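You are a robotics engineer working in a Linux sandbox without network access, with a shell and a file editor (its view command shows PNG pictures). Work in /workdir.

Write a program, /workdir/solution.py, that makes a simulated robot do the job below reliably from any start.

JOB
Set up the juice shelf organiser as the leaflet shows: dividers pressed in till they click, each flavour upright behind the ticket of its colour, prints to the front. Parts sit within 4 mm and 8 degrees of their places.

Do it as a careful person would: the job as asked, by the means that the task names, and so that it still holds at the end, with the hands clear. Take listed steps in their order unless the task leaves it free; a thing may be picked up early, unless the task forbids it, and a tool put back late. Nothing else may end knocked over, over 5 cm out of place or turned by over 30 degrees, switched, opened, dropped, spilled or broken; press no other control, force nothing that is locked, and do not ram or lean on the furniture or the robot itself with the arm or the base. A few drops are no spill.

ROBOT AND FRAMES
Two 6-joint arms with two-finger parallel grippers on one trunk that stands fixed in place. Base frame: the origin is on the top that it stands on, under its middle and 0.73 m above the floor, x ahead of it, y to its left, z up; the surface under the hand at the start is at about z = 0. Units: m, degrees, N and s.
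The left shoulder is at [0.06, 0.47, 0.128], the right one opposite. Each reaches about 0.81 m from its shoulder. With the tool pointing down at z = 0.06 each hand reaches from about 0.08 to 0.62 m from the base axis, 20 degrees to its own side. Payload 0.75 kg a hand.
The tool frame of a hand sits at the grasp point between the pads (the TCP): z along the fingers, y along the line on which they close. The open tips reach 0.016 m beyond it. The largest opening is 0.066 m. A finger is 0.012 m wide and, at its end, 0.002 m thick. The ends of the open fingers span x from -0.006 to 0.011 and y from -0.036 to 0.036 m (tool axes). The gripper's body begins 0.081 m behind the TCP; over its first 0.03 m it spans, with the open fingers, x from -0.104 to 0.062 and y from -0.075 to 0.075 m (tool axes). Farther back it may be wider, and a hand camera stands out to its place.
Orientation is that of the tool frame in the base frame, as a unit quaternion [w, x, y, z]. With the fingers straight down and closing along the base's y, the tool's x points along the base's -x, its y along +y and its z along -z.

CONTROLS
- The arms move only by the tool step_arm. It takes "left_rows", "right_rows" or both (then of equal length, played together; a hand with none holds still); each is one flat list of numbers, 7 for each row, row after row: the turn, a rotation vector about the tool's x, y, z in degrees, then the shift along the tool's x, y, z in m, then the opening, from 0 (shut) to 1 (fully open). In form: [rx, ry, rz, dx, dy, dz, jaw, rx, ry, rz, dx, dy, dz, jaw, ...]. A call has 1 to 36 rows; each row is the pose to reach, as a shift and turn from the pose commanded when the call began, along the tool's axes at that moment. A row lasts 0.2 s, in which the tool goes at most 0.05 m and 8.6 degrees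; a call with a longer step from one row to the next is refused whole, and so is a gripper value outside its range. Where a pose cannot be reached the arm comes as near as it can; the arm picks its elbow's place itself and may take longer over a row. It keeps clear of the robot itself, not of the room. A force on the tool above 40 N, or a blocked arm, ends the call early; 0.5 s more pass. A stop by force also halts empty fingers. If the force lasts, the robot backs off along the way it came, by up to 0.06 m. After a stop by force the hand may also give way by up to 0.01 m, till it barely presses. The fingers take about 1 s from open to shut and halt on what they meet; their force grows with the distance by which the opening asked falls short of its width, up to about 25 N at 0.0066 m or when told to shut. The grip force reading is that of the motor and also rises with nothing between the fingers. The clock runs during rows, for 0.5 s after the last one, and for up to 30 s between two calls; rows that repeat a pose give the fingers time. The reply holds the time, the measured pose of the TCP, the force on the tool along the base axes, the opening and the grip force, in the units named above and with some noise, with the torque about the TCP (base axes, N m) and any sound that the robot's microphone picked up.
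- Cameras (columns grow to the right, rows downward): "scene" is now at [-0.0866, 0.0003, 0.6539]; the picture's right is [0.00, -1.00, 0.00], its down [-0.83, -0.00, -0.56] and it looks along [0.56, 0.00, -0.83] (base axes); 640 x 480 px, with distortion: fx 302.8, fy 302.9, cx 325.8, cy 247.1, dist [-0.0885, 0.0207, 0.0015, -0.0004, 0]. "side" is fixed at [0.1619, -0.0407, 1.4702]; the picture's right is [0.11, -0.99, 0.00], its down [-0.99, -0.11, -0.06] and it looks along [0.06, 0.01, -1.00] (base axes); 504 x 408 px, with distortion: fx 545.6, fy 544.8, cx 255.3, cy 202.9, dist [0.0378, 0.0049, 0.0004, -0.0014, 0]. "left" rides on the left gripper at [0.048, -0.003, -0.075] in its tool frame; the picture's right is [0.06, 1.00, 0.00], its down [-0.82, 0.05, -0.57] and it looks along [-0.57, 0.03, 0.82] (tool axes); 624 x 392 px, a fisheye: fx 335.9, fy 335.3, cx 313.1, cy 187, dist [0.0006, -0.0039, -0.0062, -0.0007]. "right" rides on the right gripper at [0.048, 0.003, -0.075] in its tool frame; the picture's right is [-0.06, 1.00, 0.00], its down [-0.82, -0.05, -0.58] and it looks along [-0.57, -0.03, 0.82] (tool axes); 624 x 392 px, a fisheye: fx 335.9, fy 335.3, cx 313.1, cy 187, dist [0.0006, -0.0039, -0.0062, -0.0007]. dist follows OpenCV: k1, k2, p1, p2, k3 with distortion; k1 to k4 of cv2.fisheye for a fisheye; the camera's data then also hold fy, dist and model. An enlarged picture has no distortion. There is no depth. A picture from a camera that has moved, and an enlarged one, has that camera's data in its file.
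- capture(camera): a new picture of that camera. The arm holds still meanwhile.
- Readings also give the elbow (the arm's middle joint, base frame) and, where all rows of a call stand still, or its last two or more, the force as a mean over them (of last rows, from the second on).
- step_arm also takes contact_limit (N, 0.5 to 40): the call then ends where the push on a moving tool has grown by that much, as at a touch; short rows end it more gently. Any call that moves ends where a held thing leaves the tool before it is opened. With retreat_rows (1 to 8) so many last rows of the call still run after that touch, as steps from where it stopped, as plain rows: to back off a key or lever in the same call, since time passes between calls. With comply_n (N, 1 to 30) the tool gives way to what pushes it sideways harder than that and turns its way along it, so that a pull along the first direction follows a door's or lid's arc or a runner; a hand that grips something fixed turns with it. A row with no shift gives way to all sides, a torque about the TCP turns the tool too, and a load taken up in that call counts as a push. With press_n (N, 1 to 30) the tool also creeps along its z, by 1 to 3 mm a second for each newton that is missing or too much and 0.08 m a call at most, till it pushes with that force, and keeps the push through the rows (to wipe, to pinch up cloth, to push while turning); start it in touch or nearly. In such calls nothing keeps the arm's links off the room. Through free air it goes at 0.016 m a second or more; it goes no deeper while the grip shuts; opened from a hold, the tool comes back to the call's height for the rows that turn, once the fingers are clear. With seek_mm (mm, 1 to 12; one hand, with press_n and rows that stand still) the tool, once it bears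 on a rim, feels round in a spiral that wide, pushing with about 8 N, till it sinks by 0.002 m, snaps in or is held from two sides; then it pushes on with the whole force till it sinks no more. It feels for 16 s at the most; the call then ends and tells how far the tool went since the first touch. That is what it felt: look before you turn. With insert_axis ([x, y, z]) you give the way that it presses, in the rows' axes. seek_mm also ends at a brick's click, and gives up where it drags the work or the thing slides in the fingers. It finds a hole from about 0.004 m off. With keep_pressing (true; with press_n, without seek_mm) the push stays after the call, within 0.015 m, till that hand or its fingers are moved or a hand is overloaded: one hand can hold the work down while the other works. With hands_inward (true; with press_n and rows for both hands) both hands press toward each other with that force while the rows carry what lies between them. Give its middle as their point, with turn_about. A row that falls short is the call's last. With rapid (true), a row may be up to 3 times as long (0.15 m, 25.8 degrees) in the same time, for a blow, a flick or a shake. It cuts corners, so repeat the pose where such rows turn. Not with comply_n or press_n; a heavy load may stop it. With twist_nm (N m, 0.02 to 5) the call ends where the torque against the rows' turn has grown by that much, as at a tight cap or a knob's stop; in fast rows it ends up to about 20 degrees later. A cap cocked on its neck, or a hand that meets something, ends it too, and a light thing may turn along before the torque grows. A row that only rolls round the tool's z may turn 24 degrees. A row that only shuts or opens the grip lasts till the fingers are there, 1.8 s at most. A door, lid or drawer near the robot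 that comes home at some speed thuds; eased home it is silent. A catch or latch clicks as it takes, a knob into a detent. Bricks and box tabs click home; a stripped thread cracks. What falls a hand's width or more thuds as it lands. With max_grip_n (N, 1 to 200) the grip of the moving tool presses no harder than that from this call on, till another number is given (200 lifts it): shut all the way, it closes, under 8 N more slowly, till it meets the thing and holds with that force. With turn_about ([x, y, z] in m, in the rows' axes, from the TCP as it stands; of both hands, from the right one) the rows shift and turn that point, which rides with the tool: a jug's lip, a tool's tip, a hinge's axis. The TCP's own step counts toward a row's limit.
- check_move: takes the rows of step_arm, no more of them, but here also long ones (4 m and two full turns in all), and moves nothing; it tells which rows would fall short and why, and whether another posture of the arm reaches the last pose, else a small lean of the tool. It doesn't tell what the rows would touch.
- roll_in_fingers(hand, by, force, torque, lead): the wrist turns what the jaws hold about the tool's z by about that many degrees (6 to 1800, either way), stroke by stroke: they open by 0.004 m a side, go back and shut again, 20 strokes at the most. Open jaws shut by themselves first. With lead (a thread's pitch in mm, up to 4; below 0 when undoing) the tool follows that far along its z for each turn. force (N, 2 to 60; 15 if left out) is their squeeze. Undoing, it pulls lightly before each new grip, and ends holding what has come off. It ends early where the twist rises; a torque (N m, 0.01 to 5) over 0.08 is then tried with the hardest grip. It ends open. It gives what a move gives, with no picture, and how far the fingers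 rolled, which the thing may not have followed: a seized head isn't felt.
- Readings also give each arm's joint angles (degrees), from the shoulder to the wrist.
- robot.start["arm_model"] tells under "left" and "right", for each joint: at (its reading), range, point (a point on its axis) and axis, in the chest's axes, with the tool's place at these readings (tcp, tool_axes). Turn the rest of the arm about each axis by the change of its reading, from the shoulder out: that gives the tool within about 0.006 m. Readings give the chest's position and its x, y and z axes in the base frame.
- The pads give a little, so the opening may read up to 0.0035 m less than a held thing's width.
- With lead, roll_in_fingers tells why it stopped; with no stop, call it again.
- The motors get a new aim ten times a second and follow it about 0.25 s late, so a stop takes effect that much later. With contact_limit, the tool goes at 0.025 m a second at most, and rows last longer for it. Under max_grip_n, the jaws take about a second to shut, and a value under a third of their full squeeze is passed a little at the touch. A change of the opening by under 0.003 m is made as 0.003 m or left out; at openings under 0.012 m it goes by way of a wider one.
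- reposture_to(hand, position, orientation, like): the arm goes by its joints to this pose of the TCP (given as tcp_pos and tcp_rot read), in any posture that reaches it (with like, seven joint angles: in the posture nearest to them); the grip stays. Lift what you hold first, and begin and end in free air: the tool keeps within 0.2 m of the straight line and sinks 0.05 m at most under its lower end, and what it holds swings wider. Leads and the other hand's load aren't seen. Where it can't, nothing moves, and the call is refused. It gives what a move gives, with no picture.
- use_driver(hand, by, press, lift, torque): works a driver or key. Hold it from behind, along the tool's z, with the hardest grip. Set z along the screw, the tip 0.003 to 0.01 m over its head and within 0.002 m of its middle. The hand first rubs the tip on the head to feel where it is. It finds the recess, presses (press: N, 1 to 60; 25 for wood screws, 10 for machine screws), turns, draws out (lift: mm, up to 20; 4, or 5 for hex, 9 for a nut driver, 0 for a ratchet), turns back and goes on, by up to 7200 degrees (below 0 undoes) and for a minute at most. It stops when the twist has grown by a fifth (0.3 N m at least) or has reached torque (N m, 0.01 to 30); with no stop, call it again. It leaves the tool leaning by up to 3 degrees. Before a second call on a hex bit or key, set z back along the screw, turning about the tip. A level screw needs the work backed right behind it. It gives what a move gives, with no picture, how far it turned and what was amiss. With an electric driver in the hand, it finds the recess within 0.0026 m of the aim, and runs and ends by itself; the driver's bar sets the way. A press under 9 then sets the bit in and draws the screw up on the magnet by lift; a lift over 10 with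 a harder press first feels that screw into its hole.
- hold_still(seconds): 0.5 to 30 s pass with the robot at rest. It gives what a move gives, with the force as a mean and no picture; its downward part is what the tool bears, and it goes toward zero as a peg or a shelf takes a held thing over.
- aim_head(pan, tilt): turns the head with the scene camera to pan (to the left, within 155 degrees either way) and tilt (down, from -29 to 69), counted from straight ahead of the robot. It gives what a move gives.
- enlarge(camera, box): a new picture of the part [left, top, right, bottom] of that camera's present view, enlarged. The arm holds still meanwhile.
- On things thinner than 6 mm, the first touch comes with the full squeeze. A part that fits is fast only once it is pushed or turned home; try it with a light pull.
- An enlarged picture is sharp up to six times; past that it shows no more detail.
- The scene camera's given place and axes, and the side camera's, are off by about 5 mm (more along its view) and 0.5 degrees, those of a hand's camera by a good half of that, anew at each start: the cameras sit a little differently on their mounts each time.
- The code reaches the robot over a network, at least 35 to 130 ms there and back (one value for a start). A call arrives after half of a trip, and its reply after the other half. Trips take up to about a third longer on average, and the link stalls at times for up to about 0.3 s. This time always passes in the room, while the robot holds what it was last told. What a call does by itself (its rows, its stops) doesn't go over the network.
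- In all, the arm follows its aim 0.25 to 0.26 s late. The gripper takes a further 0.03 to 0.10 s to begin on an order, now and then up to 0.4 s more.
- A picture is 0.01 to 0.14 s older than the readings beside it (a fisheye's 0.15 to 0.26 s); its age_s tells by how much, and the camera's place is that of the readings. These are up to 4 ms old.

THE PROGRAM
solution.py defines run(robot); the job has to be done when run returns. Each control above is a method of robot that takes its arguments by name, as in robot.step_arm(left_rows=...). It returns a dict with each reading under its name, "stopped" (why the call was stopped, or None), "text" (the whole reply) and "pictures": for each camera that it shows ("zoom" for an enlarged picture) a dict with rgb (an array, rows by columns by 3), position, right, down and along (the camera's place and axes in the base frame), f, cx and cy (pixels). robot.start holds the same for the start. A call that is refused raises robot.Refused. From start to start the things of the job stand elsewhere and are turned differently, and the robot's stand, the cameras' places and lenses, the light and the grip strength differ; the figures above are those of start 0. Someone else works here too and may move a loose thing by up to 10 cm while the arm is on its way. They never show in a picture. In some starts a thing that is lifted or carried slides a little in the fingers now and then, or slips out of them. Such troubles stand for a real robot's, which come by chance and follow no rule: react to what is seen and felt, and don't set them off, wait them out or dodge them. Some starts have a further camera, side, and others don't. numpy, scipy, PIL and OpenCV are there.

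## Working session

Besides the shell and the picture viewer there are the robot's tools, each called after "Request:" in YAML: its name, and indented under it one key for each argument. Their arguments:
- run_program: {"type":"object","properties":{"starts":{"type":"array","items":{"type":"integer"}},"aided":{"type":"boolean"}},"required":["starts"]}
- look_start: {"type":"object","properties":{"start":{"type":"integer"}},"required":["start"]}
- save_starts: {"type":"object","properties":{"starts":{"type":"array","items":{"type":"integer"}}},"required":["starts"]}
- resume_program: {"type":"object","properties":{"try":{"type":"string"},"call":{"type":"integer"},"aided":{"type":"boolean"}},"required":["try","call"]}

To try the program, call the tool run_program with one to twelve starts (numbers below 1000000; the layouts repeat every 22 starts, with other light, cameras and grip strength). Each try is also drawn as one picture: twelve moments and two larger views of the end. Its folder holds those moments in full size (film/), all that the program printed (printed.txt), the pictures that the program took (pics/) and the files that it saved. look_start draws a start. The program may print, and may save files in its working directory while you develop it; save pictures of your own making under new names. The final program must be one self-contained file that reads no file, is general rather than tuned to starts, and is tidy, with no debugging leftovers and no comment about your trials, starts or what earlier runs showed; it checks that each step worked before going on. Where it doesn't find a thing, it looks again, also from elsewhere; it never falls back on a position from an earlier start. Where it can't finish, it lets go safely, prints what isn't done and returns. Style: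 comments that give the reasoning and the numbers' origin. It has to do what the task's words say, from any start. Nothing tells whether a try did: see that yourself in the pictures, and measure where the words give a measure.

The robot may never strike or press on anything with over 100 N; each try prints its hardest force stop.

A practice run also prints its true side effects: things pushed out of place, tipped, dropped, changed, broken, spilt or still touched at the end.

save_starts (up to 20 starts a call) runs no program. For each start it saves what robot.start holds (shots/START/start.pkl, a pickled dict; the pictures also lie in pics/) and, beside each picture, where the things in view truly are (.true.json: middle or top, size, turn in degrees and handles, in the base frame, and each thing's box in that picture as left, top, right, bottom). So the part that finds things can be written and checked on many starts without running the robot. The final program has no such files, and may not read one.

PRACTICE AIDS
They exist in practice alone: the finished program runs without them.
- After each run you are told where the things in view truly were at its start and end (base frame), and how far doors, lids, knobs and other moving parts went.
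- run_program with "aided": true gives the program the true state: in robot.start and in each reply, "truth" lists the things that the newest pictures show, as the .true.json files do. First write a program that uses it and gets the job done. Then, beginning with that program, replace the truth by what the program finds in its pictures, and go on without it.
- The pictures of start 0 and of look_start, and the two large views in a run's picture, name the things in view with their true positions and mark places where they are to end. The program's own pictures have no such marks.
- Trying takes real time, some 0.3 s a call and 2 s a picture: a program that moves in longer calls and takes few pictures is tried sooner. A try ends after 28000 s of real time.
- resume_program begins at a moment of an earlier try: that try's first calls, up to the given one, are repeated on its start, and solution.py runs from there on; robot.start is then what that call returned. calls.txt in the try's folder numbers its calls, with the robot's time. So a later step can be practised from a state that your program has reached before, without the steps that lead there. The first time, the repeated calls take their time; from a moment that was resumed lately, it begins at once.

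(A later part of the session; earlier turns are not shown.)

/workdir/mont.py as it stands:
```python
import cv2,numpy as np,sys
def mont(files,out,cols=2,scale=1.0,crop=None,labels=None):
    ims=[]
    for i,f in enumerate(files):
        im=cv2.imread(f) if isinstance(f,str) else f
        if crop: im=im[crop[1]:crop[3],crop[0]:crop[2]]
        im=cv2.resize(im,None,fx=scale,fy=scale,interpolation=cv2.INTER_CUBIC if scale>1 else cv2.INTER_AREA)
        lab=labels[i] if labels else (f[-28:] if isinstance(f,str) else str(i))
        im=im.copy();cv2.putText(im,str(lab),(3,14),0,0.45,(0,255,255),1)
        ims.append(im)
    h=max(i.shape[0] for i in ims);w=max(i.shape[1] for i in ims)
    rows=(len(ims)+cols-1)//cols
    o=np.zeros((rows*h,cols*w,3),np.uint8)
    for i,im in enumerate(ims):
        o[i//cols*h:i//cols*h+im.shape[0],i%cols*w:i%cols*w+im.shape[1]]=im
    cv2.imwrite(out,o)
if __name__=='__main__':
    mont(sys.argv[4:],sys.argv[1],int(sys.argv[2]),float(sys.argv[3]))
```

```bash
cd /workdir; cat src/f_arm.py; cat exp/hooks.py; cat exp/tail.py; cat ev lg
```

```text
# ------------------------------------------------------------------ the arms
# Joint angles are counted as the right arm reads them: waist, shoulder, elbow, forearm roll, wrist bend, tool roll.

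UPPER, FORE, HAND = np.array([0.06, 0, 0.3]), 0.3, 0.2  # link lengths, from robot.start["arm_model"]
FULL_OPENING = 66 * MM
PADS = np.array([3.5, 0, 13]) * MM  # where the fingertips bear, in the tool's frame
# The joints' ranges less a few degrees.  The elbow and the wrist stay bent, since they are singular when straight.
LOW, HIGH = np.radians([(-170, -98, 22, -168, 12, -171), (170, 66, 168, 168, 120, 171)])


class Trouble(Exception):
    """A step didn't work out; the table has to be looked at again."""


def links(q):
    """The poses of the upper arm, the forearm, the wrist and the tool, from the shoulder."""
    waist = turn(EZ, q[0])
    upper = waist @ turn(EY, q[1])
    fore = upper @ pose(rot(EY * q[2]), UPPER)
    wrist = fore @ pose(rot(EZ * q[3]), FORE * EZ) @ pose(rot(EY * q[4])) @ shift(z=HAND)
    return upper, fore, wrist, wrist @ turn(EZ, q[5])


def joints_for(T):
    """The joint angles that put the tool at a pose, or at each of an array of poses, from the shoulder.
    Out of reach, the elbow comes out straight."""
    x, y, z = (T[..., k, 3] - HAND * T[..., k, 2] for k in range(3))
    upper, slant = math.hypot(*UPPER), math.atan2(UPPER[0], UPPER[2])
    bend = np.arccos(np.clip((x * x + y * y + z * z - upper ** 2 - FORE ** 2) / (2 * upper * FORE), -1, 1))
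    waist = np.arctan2(y, x)
    pitch = np.arctan2(np.hypot(x, y), z) - np.arctan2(FORE * np.sin(bend), upper + FORE * np.cos(bend)) + bend
    cw, sw, cp, sp = (f(a)[..., None] for a in (waist, pitch) for f in (np.cos, np.sin))
    # The rows of the tool's orientation in the forearm's frame.
    outward = cw * T[..., 0, :3] + sw * T[..., 1, :3]
    u, v, w = cp * outward - sp * T[..., 2, :3], cw * T[..., 1, :3] - sw * T[..., 0, :3], sp * outward + cp * T[..., 2, :3]
    return np.stack([waist, pitch - bend - slant, bend + slant, np.arctan2(v[..., 2], u[..., 2]),
                     np.arccos(np.clip(w[..., 2], -1, 1)), np.arctan2(w[..., 1], -w[..., 0])], -1)


def loads(q, payload=0.0):
    """The moments of the links' weights on each joint, in kg m."""
    upper, fore, wrist, tool = links(q)
    elbow, centre = fore[:3, 3], apply(tool, -HAND * EZ)
    masses = ((elbow / 2, 0.8), ((elbow + centre) / 2, 0.8), (apply(tool, (-0.02, 0, -0.11)), 0.9),
              (tool[:3, 3], payload))
    hinges = ((0 * EZ, EZ), (0 * EZ, upper[:3, 1]), (elbow, upper[:3, 1]), (centre, fore[:3, 2]),
              (centre, wrist[:3, 1]), (centre, tool[:3, 2]))
    out = np.zeros(6)
    for k, (point, axis) in enumerate(hinges):
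        lever = sum(mass * (place - point) for place, mass in masses[min(max(k - 1, 0), 2):])
        out[k] = lever[0] * axis[1] - lever[1] * axis[0]
    return out


def filled_in(path, step):
    return np.vstack([np.linspace(a, b, 2 + int(np.abs(b - a).max() / step))[:-1] for a, b in zip(path, path[1:])] +
                     [path[-1]])


def paced(path, speed):
    """The joint angles for each row along a path, at up to `speed` m/s and easing in and out."""
    fine = filled_in(path, 4 * DEG)
    tools = [links(q)[3] for q in fine]
    # In rows of 0.2 s; turning is paced as if the tool swung a point 0.27 m away.
    along = np.r_[0, np.cumsum([max(d, 0.27 * a) / (0.2 * speed) + 1e-9 for d, a in map(apart, tools, tools[1:])])]
    count = math.ceil(along[-1]) + 3
    pace = np.minimum(np.minimum(np.arange(1, count + 1) / 2, (np.arange(count, 0, -1) / 4) ** 1.5), 1)
    stops = along[-1] * np.cumsum(pace) / pace.sum()
    return np.array([np.interp(stops, along, column) for column in fine.T]).T


def hand_bodies(T, opening):
    fingers = [Body(FINGERS[side], T @ shift(y=side * opening / 2)) for side in (-1, 1)]
    return fingers + [Body(PALM, T, margin=3 * MM)]


class Arm:
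    """One arm: where its tool truly is for given readings, and how to bring the readings to wanted values."""
    # How far the motors give under a moment (per kg m), and half of the dead band that friction makes.
    SAG = np.radians([0, 1.7, 0.85, 4, 4, 10])
    BAND = np.radians([0.12, 0.95, 0.4, 0.13, 0.2, 0.2])
    # Spreads of the unknowns: the joints' zeros, the shoulder's place and lean, the links' bending, the tool's seat.
    SPREAD = np.r_[[3 * DEG] * 6, 12 * MM, 12 * MM, 4 * MM, [0.3 * DEG] * 2, [0.8 * DEG] * 4, [MM] * 3, [0.3 * DEG] * 2]

    def __init__(self, robot, hand):
        self.robot, self.hand, self.side = robot, hand, 1 if hand == "left" else -1
        self.shoulder = shift(*np.add(robot.start["arm_model"][hand]["point"][1], robot.start["chest position"]))
        self.errors, self.sightings = np.zeros(len(self.SPREAD)), []
        self.local = np.eye(4)  # what the last picture showed the model to be off by
        self.camera_error = np.eye(4)
        self.jaw, self.clicked = 1.0, False
        self.held = self.grip = None
        self.way_out = []  # poses that lead back into free air
        self.lead = np.c_[np.zeros(6), self.BAND]  # for each joint: a steady offset, and the dead band
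        self.doubt = np.array([np.diag([(0.3 * band) ** 2] * 2) for band in self.BAND])
        self.way = np.zeros(6)
        self.take(robot.start)
        self.aim, self.in_step = self.read, False
        self.fisheye = robot.start["pictures"][hand]
        self.fisheye_mount = inv(self.read) @ camera_pose(self.fisheye)

    def take(self, reply):
        self.reply = reply
        self.clicked |= any(line.startswith("heard") and ("snap" in line or "click" in line)
                            for line in reply["text"].splitlines())
        self.read = pose(Rotation.from_quat(np.roll(reply[self.hand + "_tcp_rot"], -1)).as_matrix(),
                         reply[self.hand + "_tcp_pos"])
        self.q = joints_for(inv(self.shoulder) @ self.read)
        self.opening = reply[self.hand + "_gripper_width"]

    # -- the model

    def parts(self, errors=None):
        e = self.errors if errors is None else errors
        base = self.shoulder @ pose(rot((e[9], e[10], 0)), e[6:9])
        return base, e[:6], np.r_[0, e[11:15], 0], pose(rot((e[18], e[19], 0)), e[15:18])

    def modelled(self, q, errors=None):
        base, zeros, bending, seat = self.parts(errors)
        return base @ links(q + zeros + bending * loads(q))[3] @ seat

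    def tool_at(self, q):
        return self.local @ self.modelled(q)

    @property
    def T(self):
        return self.tool_at(self.q)

    def joints(self, T):
        """The readings at which the tool is truly at T, or None if they are out of range."""
        base, zeros, bending, seat = self.parts()
        true = joints_for(inv(self.local @ base) @ T @ inv(seat))
        q = true - zeros - bending * loads(true - zeros)
        return q if (q >= LOW).all() and (q <= HIGH).all() and true[2] > LOW[2] - 3 * DEG else None

    def spare(self, poses):
        """For an array of the tool's poses, about how far the joints are from the ends of their ranges."""
        base, zeros, _, _ = self.parts()
        true = joints_for(inv(base) @ poses)
        return np.minimum(np.minimum(true - zeros - LOW, HIGH - true + zeros).min(-1), true[..., 2] - LOW[2] + 3 * DEG)

    def learn(self, q, T, covariance):
        """Adds a sighting of the tool at T for the readings q, and fits the model to all sightings."""
        floor = np.diag([0.25 * MM] * 3 + [0.08 * DEG] * 3) ** 2  # what the model can't describe
        self.sightings.append((q, T, np.linalg.cholesky(np.linalg.inv(covariance + floor)).T))

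        def misfit(x):
            return np.concatenate([x] + [W @ between(T, self.modelled(q, x * self.SPREAD)) for q, T, W in self.sightings])

        self.errors = least_squares(misfit, self.errors / self.SPREAD, loss="soft_l1", f_scale=2, max_nfev=12).x * self.SPREAD
        self.local = np.eye(4)

    def arm_bodies(self, q):
        base, zeros, _, _ = self.parts()
        return [Body(shape, base @ T, margin=8 * MM) for shape, T in zip((UPPER_ARM, FOREARM, WRIST), links(q + zeros))]

    def bodies(self):
        """All of the arm as it is now, with its pedestal and what it holds."""
        pedestal = Body(PEDESTAL, shift(*self.parts()[0][:2, 3]), margin=3 * MM)
        load = [self.load.at(self.T @ self.load.T)] if self.held else []
        return [pedestal] + self.arm_bodies(self.q) + hand_bodies(self.T, self.opening) + load

    @property
    def load(self):
        """What it holds, in the tool's frame."""
        return self.held and self.held.at(inv(self.grip.tool))

    # -- moving

    def aim_for(self, q, way, push=0.0):
        """The pose to command so that the joints come to rest at q, having moved the given way (-1 to 1).
        A push (N) counts as a load that pulls up.  Merely aiming lower would shove outward with half of it."""
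        payload = (0.2 if self.held and self.held.shape is CARTON else 0.0) - push / 9.81
        return self.shoulder @ links(q - self.SAG * loads(q, payload) + self.lead[:, 0] + self.lead[:, 1] * way)[3]

    def play(self, aims, **options):
        """Commands the poses, one to a row, and returns why it was stopped, if it was."""
        steps = [self.aim]
        for T in aims:
            d = between(steps[-1], T)
            count = math.ceil(max(np.linalg.norm(d[:3]) / 0.048, np.linalg.norm(d[3:]) / (8.3 * DEG), 1))
            steps += [nudge(T, d * (k + 1 - count) / count) for k in range(count)]
        for first in range(1, len(steps), 36):
            moves = [inv(self.aim) @ T for T in steps[first:first + 36]]
            rows = [float(x) for D in moves for x in (*rotvec(D) / DEG, *D[:3, 3], self.jaw)]
            self.take(self.robot.step_arm(**{self.hand + "_rows": rows}, **options))
            self.aim = steps[first + len(moves) - 1]
            if self.reply["stopped"]:
                # The robot has changed its commanded pose by an unknown amount; the readings are the best guess.
                self.way = np.zeros(6)
                self.aim, self.in_step = self.aim_for(self.q, self.way), False
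                self.doubt[:, 0, 0] += self.BAND ** 2
                return self.reply["stopped"]
        return None

    def reposture(self, q):
        """Goes by the joints, which also makes the robot's commanded pose known again."""
        self.lead[:, 0], self.way = 0, np.zeros(6)
        T = self.aim_for(q, self.way)
        like = np.insert(np.degrees(q) * [-self.side, 1, 1, -self.side, 1, -self.side], 2, 0)
        self.take(self.robot.reposture_to(hand=self.hand, position=T[:3, 3].tolist(), like=like.tolist(),
                                          orientation=np.roll(Rotation.from_matrix(T[:3, :3]).as_quat(), 1).tolist()))
        self.aim, self.in_step = T, not self.reply["stopped"]

    def follow(self, *legs, speed=0.18, free=True, push=None):
        """Moves along paths of joint angles.  Each joint is led by its dead band while it moves, and let go to the
        band's middle at the end, or it would creep on.  In free air the lead is learned from where it ends.
        With a push (N) the tool isn't let go, but ends bearing straight down that hard."""
        start, aims, last = self.q, [], self.q
        for q in [q for leg, first in zip(legs, [start] + [leg[-1] for leg in legs]) for q in paced([first, *leg], speed)]:
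            self.way, last = np.clip(self.way + (q - last) / (0.03 * DEG), -1, 1), q
            aims.append(self.aim_for(q, self.way))
        way = self.way
        if push is None:
            self.way = np.zeros(6)
            aims += aims[-1:] * 2 + [self.aim_for(last, self.way)]
        else:
            aims += [self.aim_for(last, way, push * share) for share in (0.25, 0.5, 0.75, 1, 1)]
        stopped = self.play(aims)
        if stopped:
            raise Trouble(stopped)
        for k in np.flatnonzero(np.abs(way) > 0.99) if free else ():
            self.doubt[k, 0, 0] += (self.BAND[k] * min(0.25, 0.06 + 0.5 * np.abs(last - start).max())) ** 2
            h = np.array([1, way[k]])
            gain = self.doubt[k] @ h / (h @ self.doubt[k] @ h + (0.02 * DEG + 0.04 * self.BAND[k]) ** 2)
            self.lead[k] += gain * np.clip(last[k] - self.q[k], -self.BAND[k], self.BAND[k])
            self.lead[k, 1] = np.clip(self.lead[k, 1], 0.3 * self.BAND[k], 1.8 * self.BAND[k])
            self.doubt[k] -= np.outer(gain, h @ self.doubt[k])

    def line(self, T, start=None):
        """The joint path of a straight move to T, or None if some of it is out of reach."""
        start = self.T if start is None else start
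        d = between(start, T)
        count = 1 + int(max(np.linalg.norm(d[:3]) / 0.012, np.linalg.norm(d[3:]) / (6 * DEG)))
        path = [self.joints(nudge(start, d * (k + 1) / count)) for k in range(count)]
        if any(q is None for q in path) or np.abs(np.diff(path, axis=0)).max(initial=0) > 40 * DEG:
            return None
        return path

    def go(self, *poses, **options):
        """Straight moves from pose to pose."""
        legs = [self.line(T, start) for start, T in zip((self.T,) + poses, poses)]
        if not all(legs):
            raise Trouble(f"the {self.hand} arm can't reach")
        self.follow(*legs, **options)

    def edge_to(self, T):
        """A straight move in among things.  Friction hides a touch from the force reading, so it goes by stages and
        ends if the tool falls behind.  The arm gives 1 mm to 1.4 N, so one stage can build up 20 N at most."""
        start, d = self.T, between(self.T, T)
        count = 1 + int(np.linalg.norm(d[:3]) / 0.014)
        for k in range(count):
            stage = nudge(start, d * (k + 1) / count)
            self.go(stage, speed=0.04)
            if between(self.T, stage)[:3] @ unit(d[:3]) > 6 * MM:
                raise Trouble(f"the {self.hand} hand has met something")

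    def settle(self, T, within=MM):
        """Corrects the tool's place till the readings put it at T; height counts half.  Each move scatters by
        about 0.6 mm, so there is no use in asking for less."""
        for _ in range(4):
            d, q = between(self.T, T), self.joints(T)
            if q is None or np.linalg.norm(d[:3] * [1, 1, 0.5]) < within and np.linalg.norm(d[3:]) < 0.5 * DEG:
                break
            self.follow([q], speed=0.05)

    def fingers(self, opening, newtons=200):
        self.jaw = float(np.clip(opening / FULL_OPENING, 0, 1))
        self.play([self.aim] * 2, max_grip_n=newtons)

    # -- its camera

    def picture(self, point=None, radius=0.0):
        """An enlarged picture around a point, or of the widest square.  Its rig is the tool, as the model has it."""
        height, width = self.fisheye["rgb"].shape[:2]
        middle, half = np.array([width, height]) / 2, height / 2
        if point is not None:
            c = apply(inv(self.T @ self.camera_error @ self.fisheye_mount), point)
            # In a fisheye, the distance from the middle of the picture is the angle from its axis.
            middle = (unit(c[:2]) * math.atan2(math.hypot(*c[:2]), c[2]) * self.fisheye["f"] +
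                      [self.fisheye["cx"], self.fisheye["cy"]])
            half = np.clip(math.atan2(radius, np.linalg.norm(c)) * self.fisheye["f"], 60, half)
        zoom = self.robot.enlarge(camera=self.hand, box=box_around(middle, half, half, width, height))["pictures"]["zoom"]
        # The joints creep, and the camera's place is a fresh reading of them.
        self.q = joints_for(inv(self.shoulder) @ camera_pose(zoom) @ inv(self.fisheye_mount))
        return View(zoom["rgb"], zoom["f"], (zoom["cx"], zoom["cy"]), Rig(self.modelled(self.q)),
                    self.camera_error @ self.fisheye_mount)


def box_around(middle, half_width, half_height, width, height):
    u, v = np.clip(middle, (half_width, half_height), (width - half_width, height - half_height))
    return [round(float(x)) for x in (u - half_width, v - half_height, u + half_width, v + half_height)]
# ---- dev only: pickling of shapes and views
import pickle,os,sys,time,traceback
_SH={k:v for k,v in list(globals().items()) if isinstance(v,Shape)}; _SH.update({'F-1':FINGERS[-1],'F1':FINGERS[1]})
class Pk(pickle.Pickler):
    def persistent_id(s,o):
        if isinstance(o,Shape): return next(('S',k) for k,v in _SH.items() if v is o)
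        if type(o).__name__=='Proxy': return ('R',0)
        if isinstance(o,type) and o.__name__ in globals() and globals()[o.__name__] is o and o.__module__ not in('builtins','collections','numpy'): return ('C',o.__name__)
class Upk(pickle.Unpickler):
    robot=None
    def persistent_load(s,p): return _SH[p[1]] if p[0]=='S' else globals()[p[1]] if p[0]=='C' else s.robot
def _vstate(v): return dict(v.__dict__,made={})
View.__getstate__=_vstate
def dump(o,f):
    with open(f,'wb') as h: Pk(h).dump(o)
def undump(f,robot=None):
    u=Upk(open(f,'rb')); u.robot=robot; return u.load()
def overlay(view,bodies,others,s=1.0):
    im=cv2.resize((255*(view.rgb/255.)**.6).astype(np.uint8)[:,:,::-1].copy(),None,fx=s,fy=s,interpolation=cv2.INTER_CUBIC)
    for b in bodies:
        l=Outline(view,b,others,gap=4,most=3000)
        if len(l):
            for uv,k in zip(l.uv,l.met()): cv2.circle(im,tuple(int(round(x*16)) for x in ((uv+.5)*s-.5)),14,(0,255,0) if k>.4 else (0,0,255),-1,cv2.LINE_AA,4)
    return im
# ---- dev only: logging
class Proxy:
    def __init__(s,r,n=0): s.r=r; s.n=n; s.start=r.start; s.Refused=r.Refused; s.t=0; s.truth=[]
    def __getattr__(s,k):
        f=getattr(s.r,k)
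        def call(**a):
            s.n+=1
            try: out=f(**a)
            except s.Refused as e: L('REFUSED',k,str(e)[:300]); raise
            s.t=out.get('time',s.t); s.truth=out.get('truth') or s.truth
            if out.get('stopped'): L('STOPPED',k,out['stopped'][:200])
            for l in out['text'].splitlines():
                if l.startswith('heard'): L(l[:80])
            return out
        return call
def L(*a):
    with open('log.txt','a') as h: h.write('%d %.0f '%(R.n,R.t)+' '.join('%.2f'%x if isinstance(x,float) else str(x) for x in a)+'\n')
def V(d): return '['+' '.join('%.1f'%x for x in d)+']'
def D6(A,B): return V(between(np.eye(4),inv(A)@B)/np.array([MM]*3+[DEG]*3))
def shot(tag,views,bodies,others):
    for k,v in enumerate(views): cv2.imwrite(f'dbg/{R.n:04d}_{tag}{k}.jpg',overlay(v,bodies,others))
def hook(cls,name):
    def deco(g):
        f=getattr(cls,name); setattr(cls,name,lambda *a,**k:g(f,*a,**k))
    return deco
def true_in_deck(body):
    d=[t for t in R.truth if t['name']=='lane deck']; c=[t for t in R.truth if np.linalg.norm(np.array(t.get('centre',[9,9,9]))-body.middle)<.02]
    if not d or not c: return ''
    D=flat_pose(*d[0]['centre'][:2],0,d[0]['yaw']*DEG)
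    return 'TRUE '+V(apply(inv(D),c[0]['centre'])/MM)+' yaw %.0f tilt %s'%(wrap((c[0]['yaw']-d[0]['yaw'])*DEG)/DEG,c[0].get('tilt'))
@hook(World,'look')
def _(f,W,arm,flat=None,point=None):
    T=flat and flat.T; pic=Arm.picture
    def keep(*a): W.last=pic(*a); return W.last
    Arm.picture=keep
    try: v=f(W,arm,flat,point)
    except Trouble:
        dump((W.last,W.bodies(),flat),f'dbg/{R.n:04d}_lookfail.pkl'); shot('lookfail',[W.last],[flat],W.bodies()); raise
    finally: Arm.picture=pic
    if flat: L(' look',flat.name,D6(T,flat.T),'local',D6(arm.modelled(arm.q),arm.T),'sup %.2f %d'%support([v],flat,W.bodies(),1.6))
    return v
@hook(World,'look_at')
def _(f,W,arm,b):
    T=b.T
    try: return f(W,arm,b)
    finally:
        L(' look_at',b.name,D6(T,b.T),'share %.2f'%evidence([W.last],b.at(b.T),W.bodies(b))[1]); shot('at',[W.last],[b],W.bodies()); dump((W.last,W.bodies(b),b,T),f'dbg/{R.n:04d}_at.pkl')
@hook(World,'look_in_hand')
def _(f,W,arm,views):
    g=arm.grip; s=f(W,arm,views); b=arm.held
    L(' in_hand',b.name,D6(inv(g.tool),inv(arm.grip.tool)),'share',s,'views',len(views),'open %.1f'%(arm.opening/MM),held_truth(W,arm)); shot('hand',views,[b.at(arm.T@inv(arm.grip.tool))],W.bodies()); dump((views,W.bodies(),b,arm.T,g,arm.grip,W.deck,arm.opening),f'dbg/{R.n:04d}_hand.pkl')
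    return s
@hook(Job,'grip')
def _(f,J,arm,b,g,o,over):
    L('grip',arm.hand,b.name,V(b.middle/MM),'at',V(apply(g.tool,PADS)/MM),'w %.0f lean %.0f open %.0f'%(g.width/MM,180-tilt_of(b.T@g.tool)/DEG,o/MM))
    try: return f(J,arm,b,g,o,over)
    finally: L(' gripped %.1f'%(arm.opening/MM),D6(b.T@g.tool,arm.T))
GOAL=[None]
@hook(Arm,'follow')
def _(f,arm,*legs,**k):
    try: return f(arm,*legs,**k)
    finally:
        G=GOAL[0]
        if G is not None and k.get('push') is not None: L('   f',k['push'],D6(G,arm.T@inv(arm.grip.tool)),V(arm.reply[arm.hand+'_force']))
def _low(f,J,arm,goal,*a):
    GOAL[0]=goal
    try: r=f(J,arm,goal,*a) if a else f(arm,goal)
    finally: GOAL[0]=None
    L(' lower',arm.held.name,r,V(goal[:3,3]/MM),'lean %.0f'%(180-tilt_of(arm.T)/DEG),D6(goal,arm.T@inv(arm.grip.tool)),held_truth(J.world,arm)); return r
hook(Job,'insert')(_low); hook(Job,'set_down')(_low)
@hook(World,'search')
def _(f,W,view,*a):
    m=list(W.missing); f(W,view,*a)
    if m and view is not W.table: shot('hunt',[view],W.things,W.bodies()); dump((view,W.bodies(),m),f'dbg/{R.n:04d}_hunt.pkl')
    if m and W.deck.on is None and len(m)<9: L(' search',[(b.name,V(b.middle/MM),'%.0f'%(tilt_of(b.T)/DEG),'%.2f'%evidence([view],b,W.bodies())[1]) for b in m if b not in W.missing],len(W.missing))
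@hook(Job,'check')
def _(f,J,seat,b,arm=None):
    try: return f(J,seat,b,arm)
    finally:
        d,a=seat.error(J.world.deck,b); L(' check',seat.name,seat.part is b,'%.1f mm %.1f deg'%(d/MM,a/DEG),V(apply(inv(J.world.deck.T),b.middle)/MM),true_in_deck(b))
_bo=best_of
def best_of(views,*a,**k):
    global VIEWS; VIEWS=views; return _bo(views,*a,**k)
@hook(Job,'sight')
def _(f,J,arm,seat,b):
    s=f(J,arm,seat,b); W=J.world; L(' sight %.2f'%s,len(VIEWS)); shot('check',VIEWS,[b,W.deck],W.bodies())
    if b.shape is CARTON or s<.35: dump((VIEWS,W.bodies(),b,true_in_deck(b)),f'dbg/{R.n:04d}_check.pkl')
    return s
def held_truth(W,arm):
    b=arm.held.at(arm.T@inv(arm.grip.tool)); return V(apply(inv(W.deck.T),b.middle)/MM)+' '+true_in_deck(b)
@hook(World,'survey')
def _(f,W):
    try: return f(W)
    finally:
        L('survey missing',[b.name for b in W.missing]); shot('survey',[W.table],W.bodies(),W.bodies()); dump((W.table,W.bodies()),f'dbg/{R.n:04d}_survey.pkl')
@hook(World,'first_survey')
def _(f,W):
    f(W); L('first deck',V(W.deck.T[:2,3]/MM),'%.0f tray'%(yaw_of(W.deck.T)/DEG),V(W.tray.T[:2,3]/MM),'missing',[b.name for b in W.missing],W.lanes,[b.tint for b in W.things if b.shape is TICKET]); shot('survey',[W.table],W.bodies(),W.bodies())
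@hook(World,'calibrate')
def _(f,W,arm):
    f(W,arm); L('calibrated',arm.hand,len(arm.sightings),V(arm.errors[:6]/DEG),'cam',D6(np.eye(4),arm.camera_error))
@hook(Job,'to_do')
def _(f,J):
    if sys._getframe(2).f_code.co_name=='work' and R.n!=getattr(R,'last',-1):
        R.last=R.n
        t,J.world.table=J.world.table,None; fl,J.planner.failures=J.planner.failures,collections.Counter()
        dump(J,f'snap/{R.n}.pkl'); J.world.table=t; J.planner.failures=fl; L('-- snap')
        if time.time()-T0>LIMIT or STOP_AT and f(J)[0].name==STOP_AT: raise SystemError('dev limit')
    return f(J)
_print=print
def print(*a):
    L('PRINT',*a); _print(*a); e=sys.exc_info()[1]
    if isinstance(e,ValueError): L(traceback.format_exc()[-700:])
_run=run
def run(robot):
    global R,T0
    T0=time.time(); os.makedirs('dbg',exist_ok=True); os.makedirs('snap',exist_ok=True); R=Proxy(robot,int(os.path.basename(RESUME)[:-4]) if RESUME else 0)
    try:
        if RESUME:
            cv2.setNumThreads(1); J=undump(RESUME,R); J.work((Trouble,R.Refused,ValueError)); print('Not done:',[s.name for s in J.to_do()])
        else: _run(R)
    except Exception: L(traceback.format_exc()); _print(traceback.format_exc()[-500:])
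    import resource; _print('calls',R.n,'robot %.0f s wall %.0f s mem %d MB'%(R.t,time.time()-T0,resource.getrusage(0).ru_maxrss/1024))
#!/bin/sh
# ./ev RUN : notable events
grep -e PRINT -e 'survey missing \[.[a-z]' -e ' check' -e 'lower.*False' -e STOPPED -e REFUSED -e Error -e 'heard: [^s]' /workdir/runs/$1/log.txt | grep -v 'check.*True 0.0' | sed 's/Looking again//; s/ yaw.*//; s/PRINT //; s/ carton//; s/ deg / /; s/ [0-9]*\.[0-9]\]/]/g' | awk '{k=$3$4$5$6$7; c[k]++; if(c[k]<=2 || $3=="check") {$2=""; print}}' | cut -c1-120
#!/bin/sh
# ./lg RUN FROM TO [grep -v pattern]
awk -v a=$2 -v b=$3 '$1>=a && $1<=b' /workdir/runs/$1/log.txt | grep -v -e '-- snap' -e "${4:-zzzz}" | sed 's/ 0\.0/ 0/g; s/ -0\.0/ 0/g; s/\[-0\.0/[0/g' | cut -c1-${W:-140}
```

```bash
cd /workdir; cat src/i_plan.py; cat src/e_clear.py | head -60; sed -n 1,200p dev.py | head -70
```

```text
# ------------------------------------------------------------------ grips

# The tool's pose in the thing's frame, the width between the pads, how much less good it is than the best,
# and whether the thing may be set into the deck with it.
Grip = collections.namedtuple("Grip", "tool width cost final")
# How a hand gets to a thing and away with it: its opening, how far it backs off empty, the shifts that lift the
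# thing clear, and how tight all that is.
Access = collections.namedtuple("Access", "opening back lifts cost")
Move = collections.namedtuple("Move", "cost arm body grip goal access")

# Where each part can be pinched: the point (mm), the closing axis, the width (mm), the cost, and whether final.
# Pads on the edges of a plate are set 2 mm towards one face, so that the tips stay off the top if it lies flat.
PINCHES = {
    CARTON: [((0, 0, 99), EX, 46.5, 0, True), ((0, 0, 99), EY, 37, 0.3, False)] +
            [((0, 0, z), axis, width, cost, False) for z, cost in ((64, 0.3), (54, 0.5), (22, 0.5))
             for axis, width in ((EX, 46), (EY, 37))],
    STOP: [((0, -12, 62), EY, 4, 0, True), ((0, -12, 65), EY, 4, 0.1, True), ((0, -12, 60), EX, 36, 0.4, True), ((0, -3, 25), EX, 6, 0.5, True)] +
          [((x, -12, 62), EY, 4, 0.2, True) for x in (-8, 8)] +
          [((0, y, z), EX, 36, 0.7, True) for y in (-13.5, -10.2) for z in (60, 42)] +
          [((0, 0, 5), EX, 16, 1.0, False), ((0, 4, 13), EX, 36, 1.0, False), ((0, 0, 5), EY, 22, 1.0, False)],
    DIVIDER: [((0, 0, 35), EX, 4, 0, True)],
    TICKET: [((0, 0, 32), EY, 4, 0, True)],
}
# A carton of 0.2 kg needs 2 N or so; a hard grip would dent it.
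SQUEEZE = collections.defaultdict(lambda: 200, {CARTON: 9})


@functools.lru_cache(maxsize=None)
def grips(shape):
    """Each pinch from all round its closing axis, as far as the fingers and the palm stay clear of the thing.
    It is less good if they wouldn't when 2.5 mm too low."""
    found, thing = [], Pieces([Body(shape, np.eye(4))])
    for point, axis, width, cost, final in PINCHES[shape]:
        first = -EZ if axis[2] == 0 else -EX
        for y, angle in itertools.product((axis, -axis), np.radians(np.arange(0, 360, 10))):
            z = rot(axis * angle) @ first
            R = np.array([np.cross(y, z), y, z]).T
            tool = pose(R, np.array(point) * MM - R @ PADS)
            if min(thing.gap(hand_bodies(tool, (width + more) * MM)) for more in (2, 8)) > 0:
                tight = thing.gap(hand_bodies(shift(z=-2.5 * MM) @ tool, (width + 2) * MM)) < 0
                found.append(Grip(tool, width * MM, cost + 0.3 * tight, final and z[2] < -math.cos(52 * DEG)))
    return found


def stance_costs(arm, shape, poses, tools):
    """How awkward it is for an arm to have a thing at some poses with the tool at some poses on it, whatever is
    around; infinite where it can't be.  The two arrays are broadcast against each other."""
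    tools = poses @ tools
    lean = np.arccos(np.clip(-tools[..., 2, 2], -1, 1))
    spare = np.minimum(arm.spare(tools), arm.spare(shift(z=0.035) @ tools))
    # Pads hardly resist a swing, so a carton has to hang under them or be held at its middle.
    lever = np.linalg.norm((tools @ np.r_[PADS, 1] - poses @ np.r_[shape.middle, 1])[..., :2], axis=-1)
    possible = (lean < 72 * DEG) & (spare > 0) & ((lever < 11 * MM) | (shape is not CARTON))
    return np.where(possible, lean_cost(lean) + 0.6 * np.maximum(0, 1 - spare / (15 * DEG)), math.inf)


def lean_cost(lean):
    return 0.6 * (lean / (45 * DEG)) ** 2


def access(space, body, grip, T, plays, reserve=0.0):
    """The Access to a thing at T, or None.  The fingers open by the best of the `plays` on each side.
    The arm has to have `reserve` metres of its reach left."""
    arm, tool, own = space.arm, T @ grip.tool, Pieces([body.at(T)])
    q = arm.joints(tool)
    if q is None or space.gap(q, grip.width) < 0.2 * MM or space.arm_gap(q) < 4 * MM:
        return None

    def reached(pose_):
        there = arm.joints(shift(*reserve * unit((pose_ - arm.shoulder)[:3, 3])) @ pose_)
        return there is not None and np.abs(there - q).max() < 60 * DEG and space.arm_gap(there) > 4 * MM

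    openings = [min(FULL_OPENING, grip.width + 2 * play * MM) for play in plays]
    # A thing that has swung in the pads may seem to run into the fingers.
    grace = 2 * MM - min(0, own.gap(hand_bodies(tool, openings[-1])))
    room = [min(space.hand_gap(tool, w), (w - grip.width) / 2, own.gap(hand_bodies(tool, w)) + grace) for w in openings]
    opening, gap = next((w, r) for w, r in zip(openings, room) if r > max(room) - 0.4 * MM)
    if gap < 0.2 * MM:
        return None
    for back in np.array([15, 30, 45, 60, 80, 100, 125]) * MM:
        there = tool @ shift(z=-back)
        free = min(space.hand_gap(there, opening), own.gap(hand_bodies(there, opening)) + grace)
        if free < min(gap, 2 * MM) - MM or not reached(there):
            return None
        if back > 0.04 and free > 11 * MM:
            break
    else:
        return None

    def gaps(offset):
        moved = shift(*offset)
        return space.things.each_gap(hand_bodies(moved @ tool, grip.width) + [body.at(moved @ T)])

    # Nothing may come nearer to the thing than it is to begin with, or than 2 mm, give or take 1 mm.
    floor = np.minimum(gaps(0 * EZ), 2 * MM) - MM
    sideways = [rot(EZ * (yaw_of(T) + k * math.pi / 2)) @ EX * 0.02 for k in range(4)]
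    for up in np.array([14, 27, 40, 54, 75, 100, 135])[:, None] * MM * EZ:
        if (gaps(up) < floor).any() or not reached(shift(*up) @ tool):
            return None
        for lifts in [[up]] + [[up, up + step] for step in sideways] if up[2] > 0.02 else ():
            if gaps(lifts[-1]).min() > 11.5 * MM and (len(lifts) == 1 or (gaps(sum(lifts) / 2) >= floor).all() and
                                                      reached(shift(*lifts[-1]) @ tool)):
                return Access(opening, back, lifts, 0.25 * max(0, 5 - gap / MM))
    return None


# ------------------------------------------------------------------ choosing moves

TAKING, LEAVING = (9, 6, 4, 2.5), (4, 2.5)  # mm of play on each side of a thing


class Planner:
    def __init__(self, world):
        self.world = world
        self.failures = collections.Counter()  # makes the next try a different one

    def best(self, bodies, goals, final, arms=None, without=()):
        """The best Move of one of the bodies to one of the goals (cost, pose), or None."""
        extras, poses = np.array([cost for cost, _ in goals]), np.reshape([T for _, T in goals], (-1, 4, 4))
        takes = []
        for arm, body in itertools.product(arms or self.world.arms, bodies if goals else ()):
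            if arm.held is not body and (arm.held or body not in self.world.things):
                continue
            choices = [arm.grip] if arm.held else [grip for grip in grips(body.shape) if grip.final or not final]
            tools, costs = np.array([grip.tool for grip in choices]), np.zeros(len(choices))
            if not arm.held:
                # Of equal grips, that is better which the hand is already turned for.
                turned = np.arccos(np.clip((np.sum(arm.T[:3, :3] * (body.T @ tools)[:, :3, :3], (1, 2)) - 1) / 2, -1, 1))
                costs = (stance_costs(arm, body.shape, body.T, tools) + 0.3 * np.minimum(1, turned / (30 * DEG)) +
                         [grip.cost + self.failures[body, id(grip)] for grip in choices])
            space = self.world.own_space(arm, body, *without)
            takes += [(costs[k] + extras + stance_costs(arm, body.shape, poses, tools[k]), space, body, choices[k])
                      for k in np.flatnonzero(costs < math.inf)]
        best, tried = Move(math.inf, *[None] * 5), 0
        for costs, space, body, grip in sorted(takes, key=lambda take: take[0].min()):
            if costs.min() >= best.cost or tried > 50:
                break
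            way = None if space.arm.held else access(space, body, grip, body.T, TAKING)
            if way or space.arm.held:
                # The thing may turn out to sit otherwise in the fingers, for which some reach is kept in hand.
                costs, tried, reserve = costs + (way.cost if way else 0), tried + 1, 7 * MM if way else 0
                for k in np.argsort(costs)[:12]:
                    there = costs[k] < best.cost and access(space, body, grip, poses[k], LEAVING, reserve)
                    if there and costs[k] + there.cost < best.cost:
                        best = Move(costs[k] + there.cost, space.arm, body, grip, poses[k], way)
        return best if best.arm else None

    def free_poses(self, body, ups, kept_clear):
        """Poses of a thing, each with a cost, that have room around them and lie wholly on the top or on one plate."""
        world, cell = self.world, 5 * MM
        origin = np.array([REACHED[0][0], REACHED[1][0]])
        taken = np.zeros([int(np.ptp(span) / cell) for span in REACHED[::-1]], np.uint8)
        pedestals = [arm.bodies()[0] for arm in world.arms]
        for other in world.bodies(body) + world.fixed + pedestals + list(kept_clear):
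            for k, solid in enumerate(other.shape.solids):
                hull = cv2.convexHull(np.round((apply(other.T, solid.core)[:, :2] - origin) / cell).astype(np.int32))
                if k == 0 and other in (world.tray, world.board):
                    cv2.polylines(taken, [hull], True, 1)
                else:
                    cv2.fillConvexPoly(taken, hull, 1)
        distances = cv2.distanceTransform(1 - taken, cv2.DIST_L2, 5) * cell

        def room(points):
            return lookup(distances, (np.reshape(points, (1, -1, 2)) - origin) / cell).min()

        # Both arms work well within these bounds, and the cloths lie beyond them.
        spots = sorted((15 * max(0, 0.08 - room((x, y))) + 1.5 * math.dist((x, y), body.middle[:2]), x, y)
                       for x, y in itertools.product(np.arange(0.12, 0.47, 0.01), np.arange(-0.38, 0.385, 0.01))
                       if room((x, y)) > 0.032 and 0.2 < min(math.dist((x, y), arm.shoulder[:2, 3]) for arm in world.arms) < 0.5)
        chosen, poses = [], []
        for cost, x, y in spots:
            if len(chosen) < 10 and all(math.dist((x, y), other) > 0.06 for other in chosen):
                chosen.append((x, y))
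                for R in turns_about_z(ups, 30):
                    place = np.array([x, y, level_at((x, y), world.flats) - (body.shape.rim @ R[2]).min()])
                    T = pose(R, place - R @ body.shape.middle * [1, 1, 0])
                    moved = apart(T, body.T)[0] > 0.02 or apart(T, body.T)[1] > 20 * DEG
                    if moved and room(apply(T, body.shape.rim[::5])[:, :2]) > 0.01:
                        poses.append((cost, T))
        return poses

    def raising_costs(self, body, poses):
        """How awkward it would be to stand a thing up again if it lay at each of some poses."""
        handy = [grip for grip in grips(body.shape) if grip.tool[2, 2] < -0.6]
        tools, spaces = np.array([grip.tool for grip in handy]), [self.world.own_space(arm, body) for arm in self.world.arms]
        own = [grip.cost + lean_cost(math.acos(min(1, -grip.tool[2, 2]))) for grip in handy]
        for T in poses:
            costs = np.array([own + stance_costs(space.arm, body.shape, T, tools) for space in spaces])
            costs[:, np.abs(tools[:, :3, 1] @ T[2, :3]) > 0.3] = math.inf  # one finger would have to get under it
            best = zip(*np.unravel_index(np.argsort(costs, axis=None)[:4], costs.shape))
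            yield next((costs[a, k] for a, k in best if costs[a, k] < 2.5 and all(
                spaces[a].hand_gap(T @ tools[k] @ shift(z=-back), handy[k].width + 0.012) > 2 * MM for back in (0, 0.05))), math.inf)

    def aside(self, body, kept_clear=(), without=(), arms=None):
        """A Move that stands a thing on a free spot, or failing that, lays it down so that it can be stood up.
        A plate can stand only in a slot."""
        if body.shape in PLATES:
            return self.best([body], [(0, T) for T in self.world.vacant_slots(body.shape)], True, arms, without)
        move = self.best([body], self.free_poses(body, [EZ], kept_clear), False, arms, without)
        if not move:
            goals = self.free_poses(body, face_ups(body.shape), kept_clear)
            costs = self.raising_costs(body, [T for _, T in goals])
            move = self.best([body], [(a + b, T) for (a, T), b in zip(goals, costs) if b < math.inf], False, arms, without)
        return move

    def in_the_way(self, move, loose):
        """Those of the loose things that the hand or its load would meet on a move."""
        swept = []
        for T in (move.body.T, move.goal):
            tool = T @ move.grip.tool
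            for step in np.linspace(0, 0.06, 4):
                swept += hand_bodies(tool @ shift(z=-step), min(FULL_OPENING, move.grip.width + 8 * MM))
                swept += [move.body.at(shift(z=step) @ T)]
        return Pieces(loose).near(swept, 8 * MM)

    def burdens(self, body, loose):
        """The loose things that lie or lean on a body."""
        touching = Pieces([b for b in loose if b is not body]).near([body], 3 * MM)
        return [b for b in touching if unsteadiness(b, [f for f in self.world.flats if f is not body]) > 2 * MM]

    # -- the deck

    def ticket_reach(self, T):
        """How far the arm by the tray has to reach to the tickets' slots in a deck at T, while any are on the tray.
        Leaning the hand doesn't help there, since it can lean only in the ticket's plane."""
        world = self.world
        if all(body.on is world.deck for body in world.things if body.shape is TICKET):
            return 0.0
        shoulder = min((arm.parts()[0][:2, 3] for arm in world.arms), key=lambda p: math.dist(p, world.tray.middle[:2]))
        return max(math.dist(shoulder, apply(T, (x * MM, -66 * MM, 0))[:2]) for x in LANES)

    def is_handy(self, T):
        return (0.19 < T[0, 3] < 0.255 and abs(T[1, 3]) < 0.055 and abs(math.sin(yaw_of(T))) < math.sin(17 * DEG) and
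                self.ticket_reach(T) < 0.568)

    def work_places(self):
        """Poses of the deck, with costs, in which both arms reach all of it with the tool nearly upright: its long
        side points away from the robot, midway between the shoulders and as near as the head's post allows."""
        places = [(4 * abs(x - 0.22) + 8 * abs(y) + abs(yaw) / 40, flat_pose(x, y, 0, yaw * DEG + flip))
                  for x in (0.205, 0.22, 0.24) for y in (-0.04, -0.025, -0.012, 0, 0.012, 0.025, 0.04)
                  for yaw in (-12, 0, 12) for flip in (0, math.pi)]
        return [(cost + 8 * max(0, self.ticket_reach(T) - 0.52), T) for cost, T in places if self.ticket_reach(T) < 0.555]

    def deck_way(self, loose):
        """The poses along which to slide the deck to a work place, and the loose things that are in the way."""
        world, start, options = self.world, self.world.deck.T, []
        riders = [b for b in world.things if b.on is world.deck and b not in loose]
        hard = Pieces(world.bodies(world.deck, *loose, *riders) + world.fixed)
        floor = np.minimum(hard.each_gap([world.deck]), 9 * MM) - 2 * MM
        for cost, goal in self.work_places():
            angle = wrap(yaw_of(goal) - yaw_of(start))
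            for pivot in (None, goal[:2, 3], start[:2, 3], (0.22, -0.03), (0.22, 0.03), (0.27, 0), (0.32, 0)):
                way = [start, goal] if pivot is None else [start, *(flat_pose(*pivot, 0, yaw_of(T)) for T in (start, goal)), goal]
                length = sum(apart(a, b)[0] for a, b in zip(way, way[1:]))
                options.append((cost + 0.25 * abs(angle) + length, way))
        best = (math.inf, None, [])
        for cost, way in sorted(options, key=lambda o: o[0]):
            if cost >= best[0]:
                break
            poses = [nudge(a, between(a, b) * t) for a, b in zip(way, way[1:])
                     for t in np.linspace(0, 1, 2 + int((apart(a, b)[0] + 0.14 * apart(a, b)[1]) / 0.012))[1:]]
            if all((hard.each_gap([world.deck.at(T)]) >= floor).all() for T in poses):
                met = Pieces(loose).near([world.deck.at(T) for T in [start] + poses], 12 * MM)
                if cost + 0.8 * len(met) < best[0]:
                    best = (cost + 0.8 * len(met), poses, met)
        return best[1:]

    def deck_grip(self, poses, loose):
        """An arm and a Grip for sliding the deck, and the loose things that are in the hand's way.
        The fingers go 9 mm into two of the sockets, or pinch a divider that has clicked in."""
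        world, deck = self.world, self.world.deck
        choices = [Grip(shift(x * MM, 36 * MM, 10 * MM) @ turn(EX, lean * DEG) @ pointing_down(0, 0, 0, side * math.pi / 2) @
                        shift(*-PADS), 49.4 * MM, abs(lean) / 20, False)
                   for x in (-33, 33) for side in (-1, 1) for lean in (0, -10, 10, -20, 20)]
        options = [(arm, grip, None) for arm in world.arms for grip in choices]
        for body in world.things:
            if body.on is deck and body.shape is DIVIDER and body not in loose:
                options += [(arm, grip._replace(tool=inv(deck.T) @ body.T @ grip.tool, cost=1), body)
                            for arm in world.arms for grip in grips(DIVIDER) if grip.tool[2, 2] < -0.9]
        found = []
        for arm, grip, handle in options:
            if arm.held:
                continue
            opening = grip.width + 7 * MM
            tools = [T @ grip.tool for T in [shift(z=0.05) @ deck.T, deck.T] + poses[::2] + [shift(z=0.05) @ poses[-1]]]
            path = [arm.joints(T) for T in tools]
            if any(q is None for q in path) or np.abs(np.diff(path, axis=0)).max() > 40 * DEG:
                continue
            riders = [b for b in world.things if b.on is deck and b not in loose]
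            space = world.own_space(arm, deck, *loose, *riders)
            if (Pieces([b for b in riders if b is not handle]).gap(hand_bodies(tools[1], opening)) > MM and
                    all(space.gap(q, opening) > 3 * MM for q in path)):
                met = Pieces(loose).near([b for T in tools for b in hand_bodies(T, opening)], 8 * MM)
                spare = arm.spare(np.array(tools)).min()
                found.append((grip.cost + 2 * len(met) + max(0, 1 - spare / (20 * DEG)), arm, grip, met))
        return min(found, key=lambda f: f[0])[1:] if found else None
# ------------------------------------------------------------------ clearances


def distinct(directions, count):
    """The directions without repeats or opposites, filled up with copies to `count`."""
    kept = []
    for d in directions:
        if all(abs(d @ other) < 0.9998 for other in kept):
            kept.append(d)
    return np.resize(kept[:count], (count, 3))


@functools.lru_cache(maxsize=None)
def packed(shape):
    """For each piece of a shape 16 corners, then 8 face normals and 6 edge directions; and the pieces' radii."""
    rows = [np.vstack([np.resize(s.core, (16, 3)), distinct(s.planes[:, :3], 8),
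                       distinct([unit(b - a) for a, b, _, _ in s.edges], 6)]) for s in shape.solids]
    return np.array(rows), np.array([s.radius for s in shape.solids])


class Pieces:
    """The convex pieces of some bodies, laid out so that many pairs can be tested at once."""

    def __init__(self, bodies):
        self.owners = [body for body in bodies for _ in body.shape.solids]
        self.rows = np.concatenate([packed(b.shape)[0] @ b.T[:3, :3].T for b in bodies] + [np.zeros((0, 30, 3))])
        self.rows[:, :16] += np.reshape([body.T[:3, 3] for body in self.owners], (-1, 1, 3))
        self.radius = np.concatenate([packed(b.shape)[1] + b.margin for b in bodies] + [np.zeros(0)])
        self.low = self.rows[:, :16].min(1) - self.radius[:, None]
        self.high = self.rows[:, :16].max(1) + self.radius[:, None]

    def gaps(self, other, within):
        """The pairs of pieces that may be nearer than `within`, and their gaps along the best parting axis."""
        boxes = np.maximum(self.low[:, None] - other.high[None], other.low[None] - self.high[:, None]).max(2)
        i, j = np.nonzero(boxes < within)
        a, b = self.rows[i], other.rows[j]
        crossed = np.cross(a[:, 24:, None], b[:, None, 24:]).reshape(-1, 36, 3)
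        crossed = unit(np.where((crossed ** 2).sum(2, keepdims=True) < 1e-8, EZ, crossed))
        axes = np.concatenate([a[:, 16:24], b[:, 16:24], crossed], 1).transpose(0, 2, 1)
        pa, pb = a[:, :16] @ axes, b[:, :16] @ axes
        gap = np.maximum(pa.min(1) - pb.max(1), pb.min(1) - pa.max(1)).max(1)
        return i, j, gap - self.radius[i] - other.radius[j]

    def gap(self, bodies, within=0.03):
        """The least gap between these pieces and the bodies, up to `within`; below zero where they overlap."""
        return Pieces(bodies).gaps(self, within)[2].min(initial=within)

    def each_gap(self, bodies, within=0.03):
        """The same for each of these pieces."""
        _, j, gap = Pieces(bodies).gaps(self, within)
        out = np.full(len(self.owners), within)
        np.minimum.at(out, j, gap)
        return out

    def near(self, bodies, within):
        """Those of the owners that are nearer to the bodies than `within`."""
        _, j, gap = Pieces(bodies).gaps(self, within)
        return list({id(self.owners[k]): self.owners[k] for k in j[gap < within]}.values())
import json,glob,pickle,sys,os
exec(open('/workdir/src/a_math.py').read())
from mont import mont
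np.set_printoptions(precision=2,suppress=True,linewidth=170)
def load(f):
    p=json.load(open(f.replace('.png','.json')))
    for k in ('position','right','down','along'): p[k]=np.array(p[k])
    p['rgb']=cv2.imread(f)[:,:,::-1].copy()
    return p
def gam(im,g=0.6): return (255*(im/255.)**g).astype(np.uint8)
def zooms(run): return [load(f) for f in sorted(glob.glob(f'/workdir/runs/{run}/pics/*zoom.png'))]
for _f in [os.path.basename(f)[:-3] for f in sorted(glob.glob('/workdir/src/*.py'))[1:]]: exec(open(f'/workdir/src/{_f}.py').read())
def mkview(p,rig=None): return View(p['rgb'],p['f'],(p['cx'],p['cy']),rig or Rig(camera_pose(p)))
def draw(view,bodies,others=None,s=1.5,g=0.6,gap=3):
    im=cv2.resize(gam(view.rgb,g)[:,:,::-1].copy(),None,fx=s,fy=s,interpolation=cv2.INTER_CUBIC)
    for b in bodies:
        l=Outline(view,b,bodies if others is None else others,gap=gap,most=3000)
        if not len(l): continue
        m=l.met()
        for uv,k in zip(l.uv,m):
            cv2.circle(im,tuple(int(round(x*16)) for x in ((uv+.5)*s-.5)),12,(0,255,0) if k>.4 else (0,0,255),-1,cv2.LINE_AA,4)
    return im
U=np.array([MM]*3+[DEG]*3)
def rectify(view,O,u,v,ur,vr,s=6,g=.7,grid=10):
    """plane O+u*a+v*b (mm); a to the right, b up"""
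    a=np.arange(ur[0],ur[1],1/s); b=np.arange(vr[1],vr[0],-1/s)
    P=np.array(O)+a[None,:,None]*MM*np.array(u)+b[:,None,None]*MM*np.array(v)
    uv=view.project(P).astype(np.float32)
    im=gam(cv2.remap(view.rgb,uv[...,0],uv[...,1],cv2.INTER_CUBIC),g)[:,:,::-1].copy(); o=im.copy()
    for x in range(math.ceil(ur[0]/grid)*grid,int(ur[1]),grid):
        X=int((x-ur[0])*s); cv2.line(o,(X,0),(X,9999),(255,0,0),1); 
        if x%(2*grid)==0: cv2.putText(im,str(x),(X+1,28),0,.4,(255,0,0)); cv2.putText(o,str(x),(X+1,28),0,.4,(255,0,0))
    for y in range(math.ceil(vr[0]/grid)*grid,int(vr[1]),grid):
        Y=int((vr[1]-y)*s); cv2.line(o,(0,Y),(9999,Y),(255,0,0),1); 
        if y%(2*grid)==0: cv2.putText(im,str(y),(0,Y-2),0,.4,(255,0,0));cv2.putText(o,str(y),(0,Y-2),0,.4,(255,0,0))
    return cv2.addWeighted(im,.7,o,.3,0)
def scene_rig(run='005_start20'):
    log,tr=pickle.load(open(f'/workdir/runs/{run}/log.pkl','rb'))
    Z=zooms(run); d=[t for t in tr if t['name']=='lane deck'][0]
    D=Body(deck_shape(),flat_pose(*d['centre'][:2],0,d['yaw']*DEG))
    rig=Rig(camera_pose(Z[3])); V=[mkview(p,rig) for p in Z[3:8]]; T0=rig.T.copy()
    rig.T=slide(V[0],[D],[],60,[-.02,0,.02])[0]
    align(V[:1],[D],[],[rig],[near_to(rig,T0,.01,2*DEG)]); align(V,[D],[],[rig],[near_to(rig,T0,.01,2*DEG)],(6,3,3))
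    return rig
def tune(make,par,cases,steps=(1,.4,.15),verbose=True,sym=None):
    """cases: list of (views, Body, others, free(list), beliefs); coordinate search on support"""
    def score():
        sh=make(**par); tot=0;n=0
        for views,b,others,free,bel in cases:
            b.shape=sh
            if free: align(views,[b],others,free,bel,(3,3))
            for v in views:
                l=Outline(v,b,others,gap=2,most=3000)
                if len(l): m=l.met(1.0); tot+=m.sum(); n+=len(m)
        return tot/n
    best=score()
    for st in steps:
        for rep in range(2):
            for k in par:
                for sg in (1,-1):
                    moved=False
                    while True:
                        par[k]+=sg*st
                        try: s=score()
                        except Exception: s=0
                        if s>best+1e-4: best=s; moved=True
                        else: par[k]-=sg*st; break
                    if moved: break
        best=score()
    print('%.3f'%best,{k:round(v,2) for k,v in par.items()})
```

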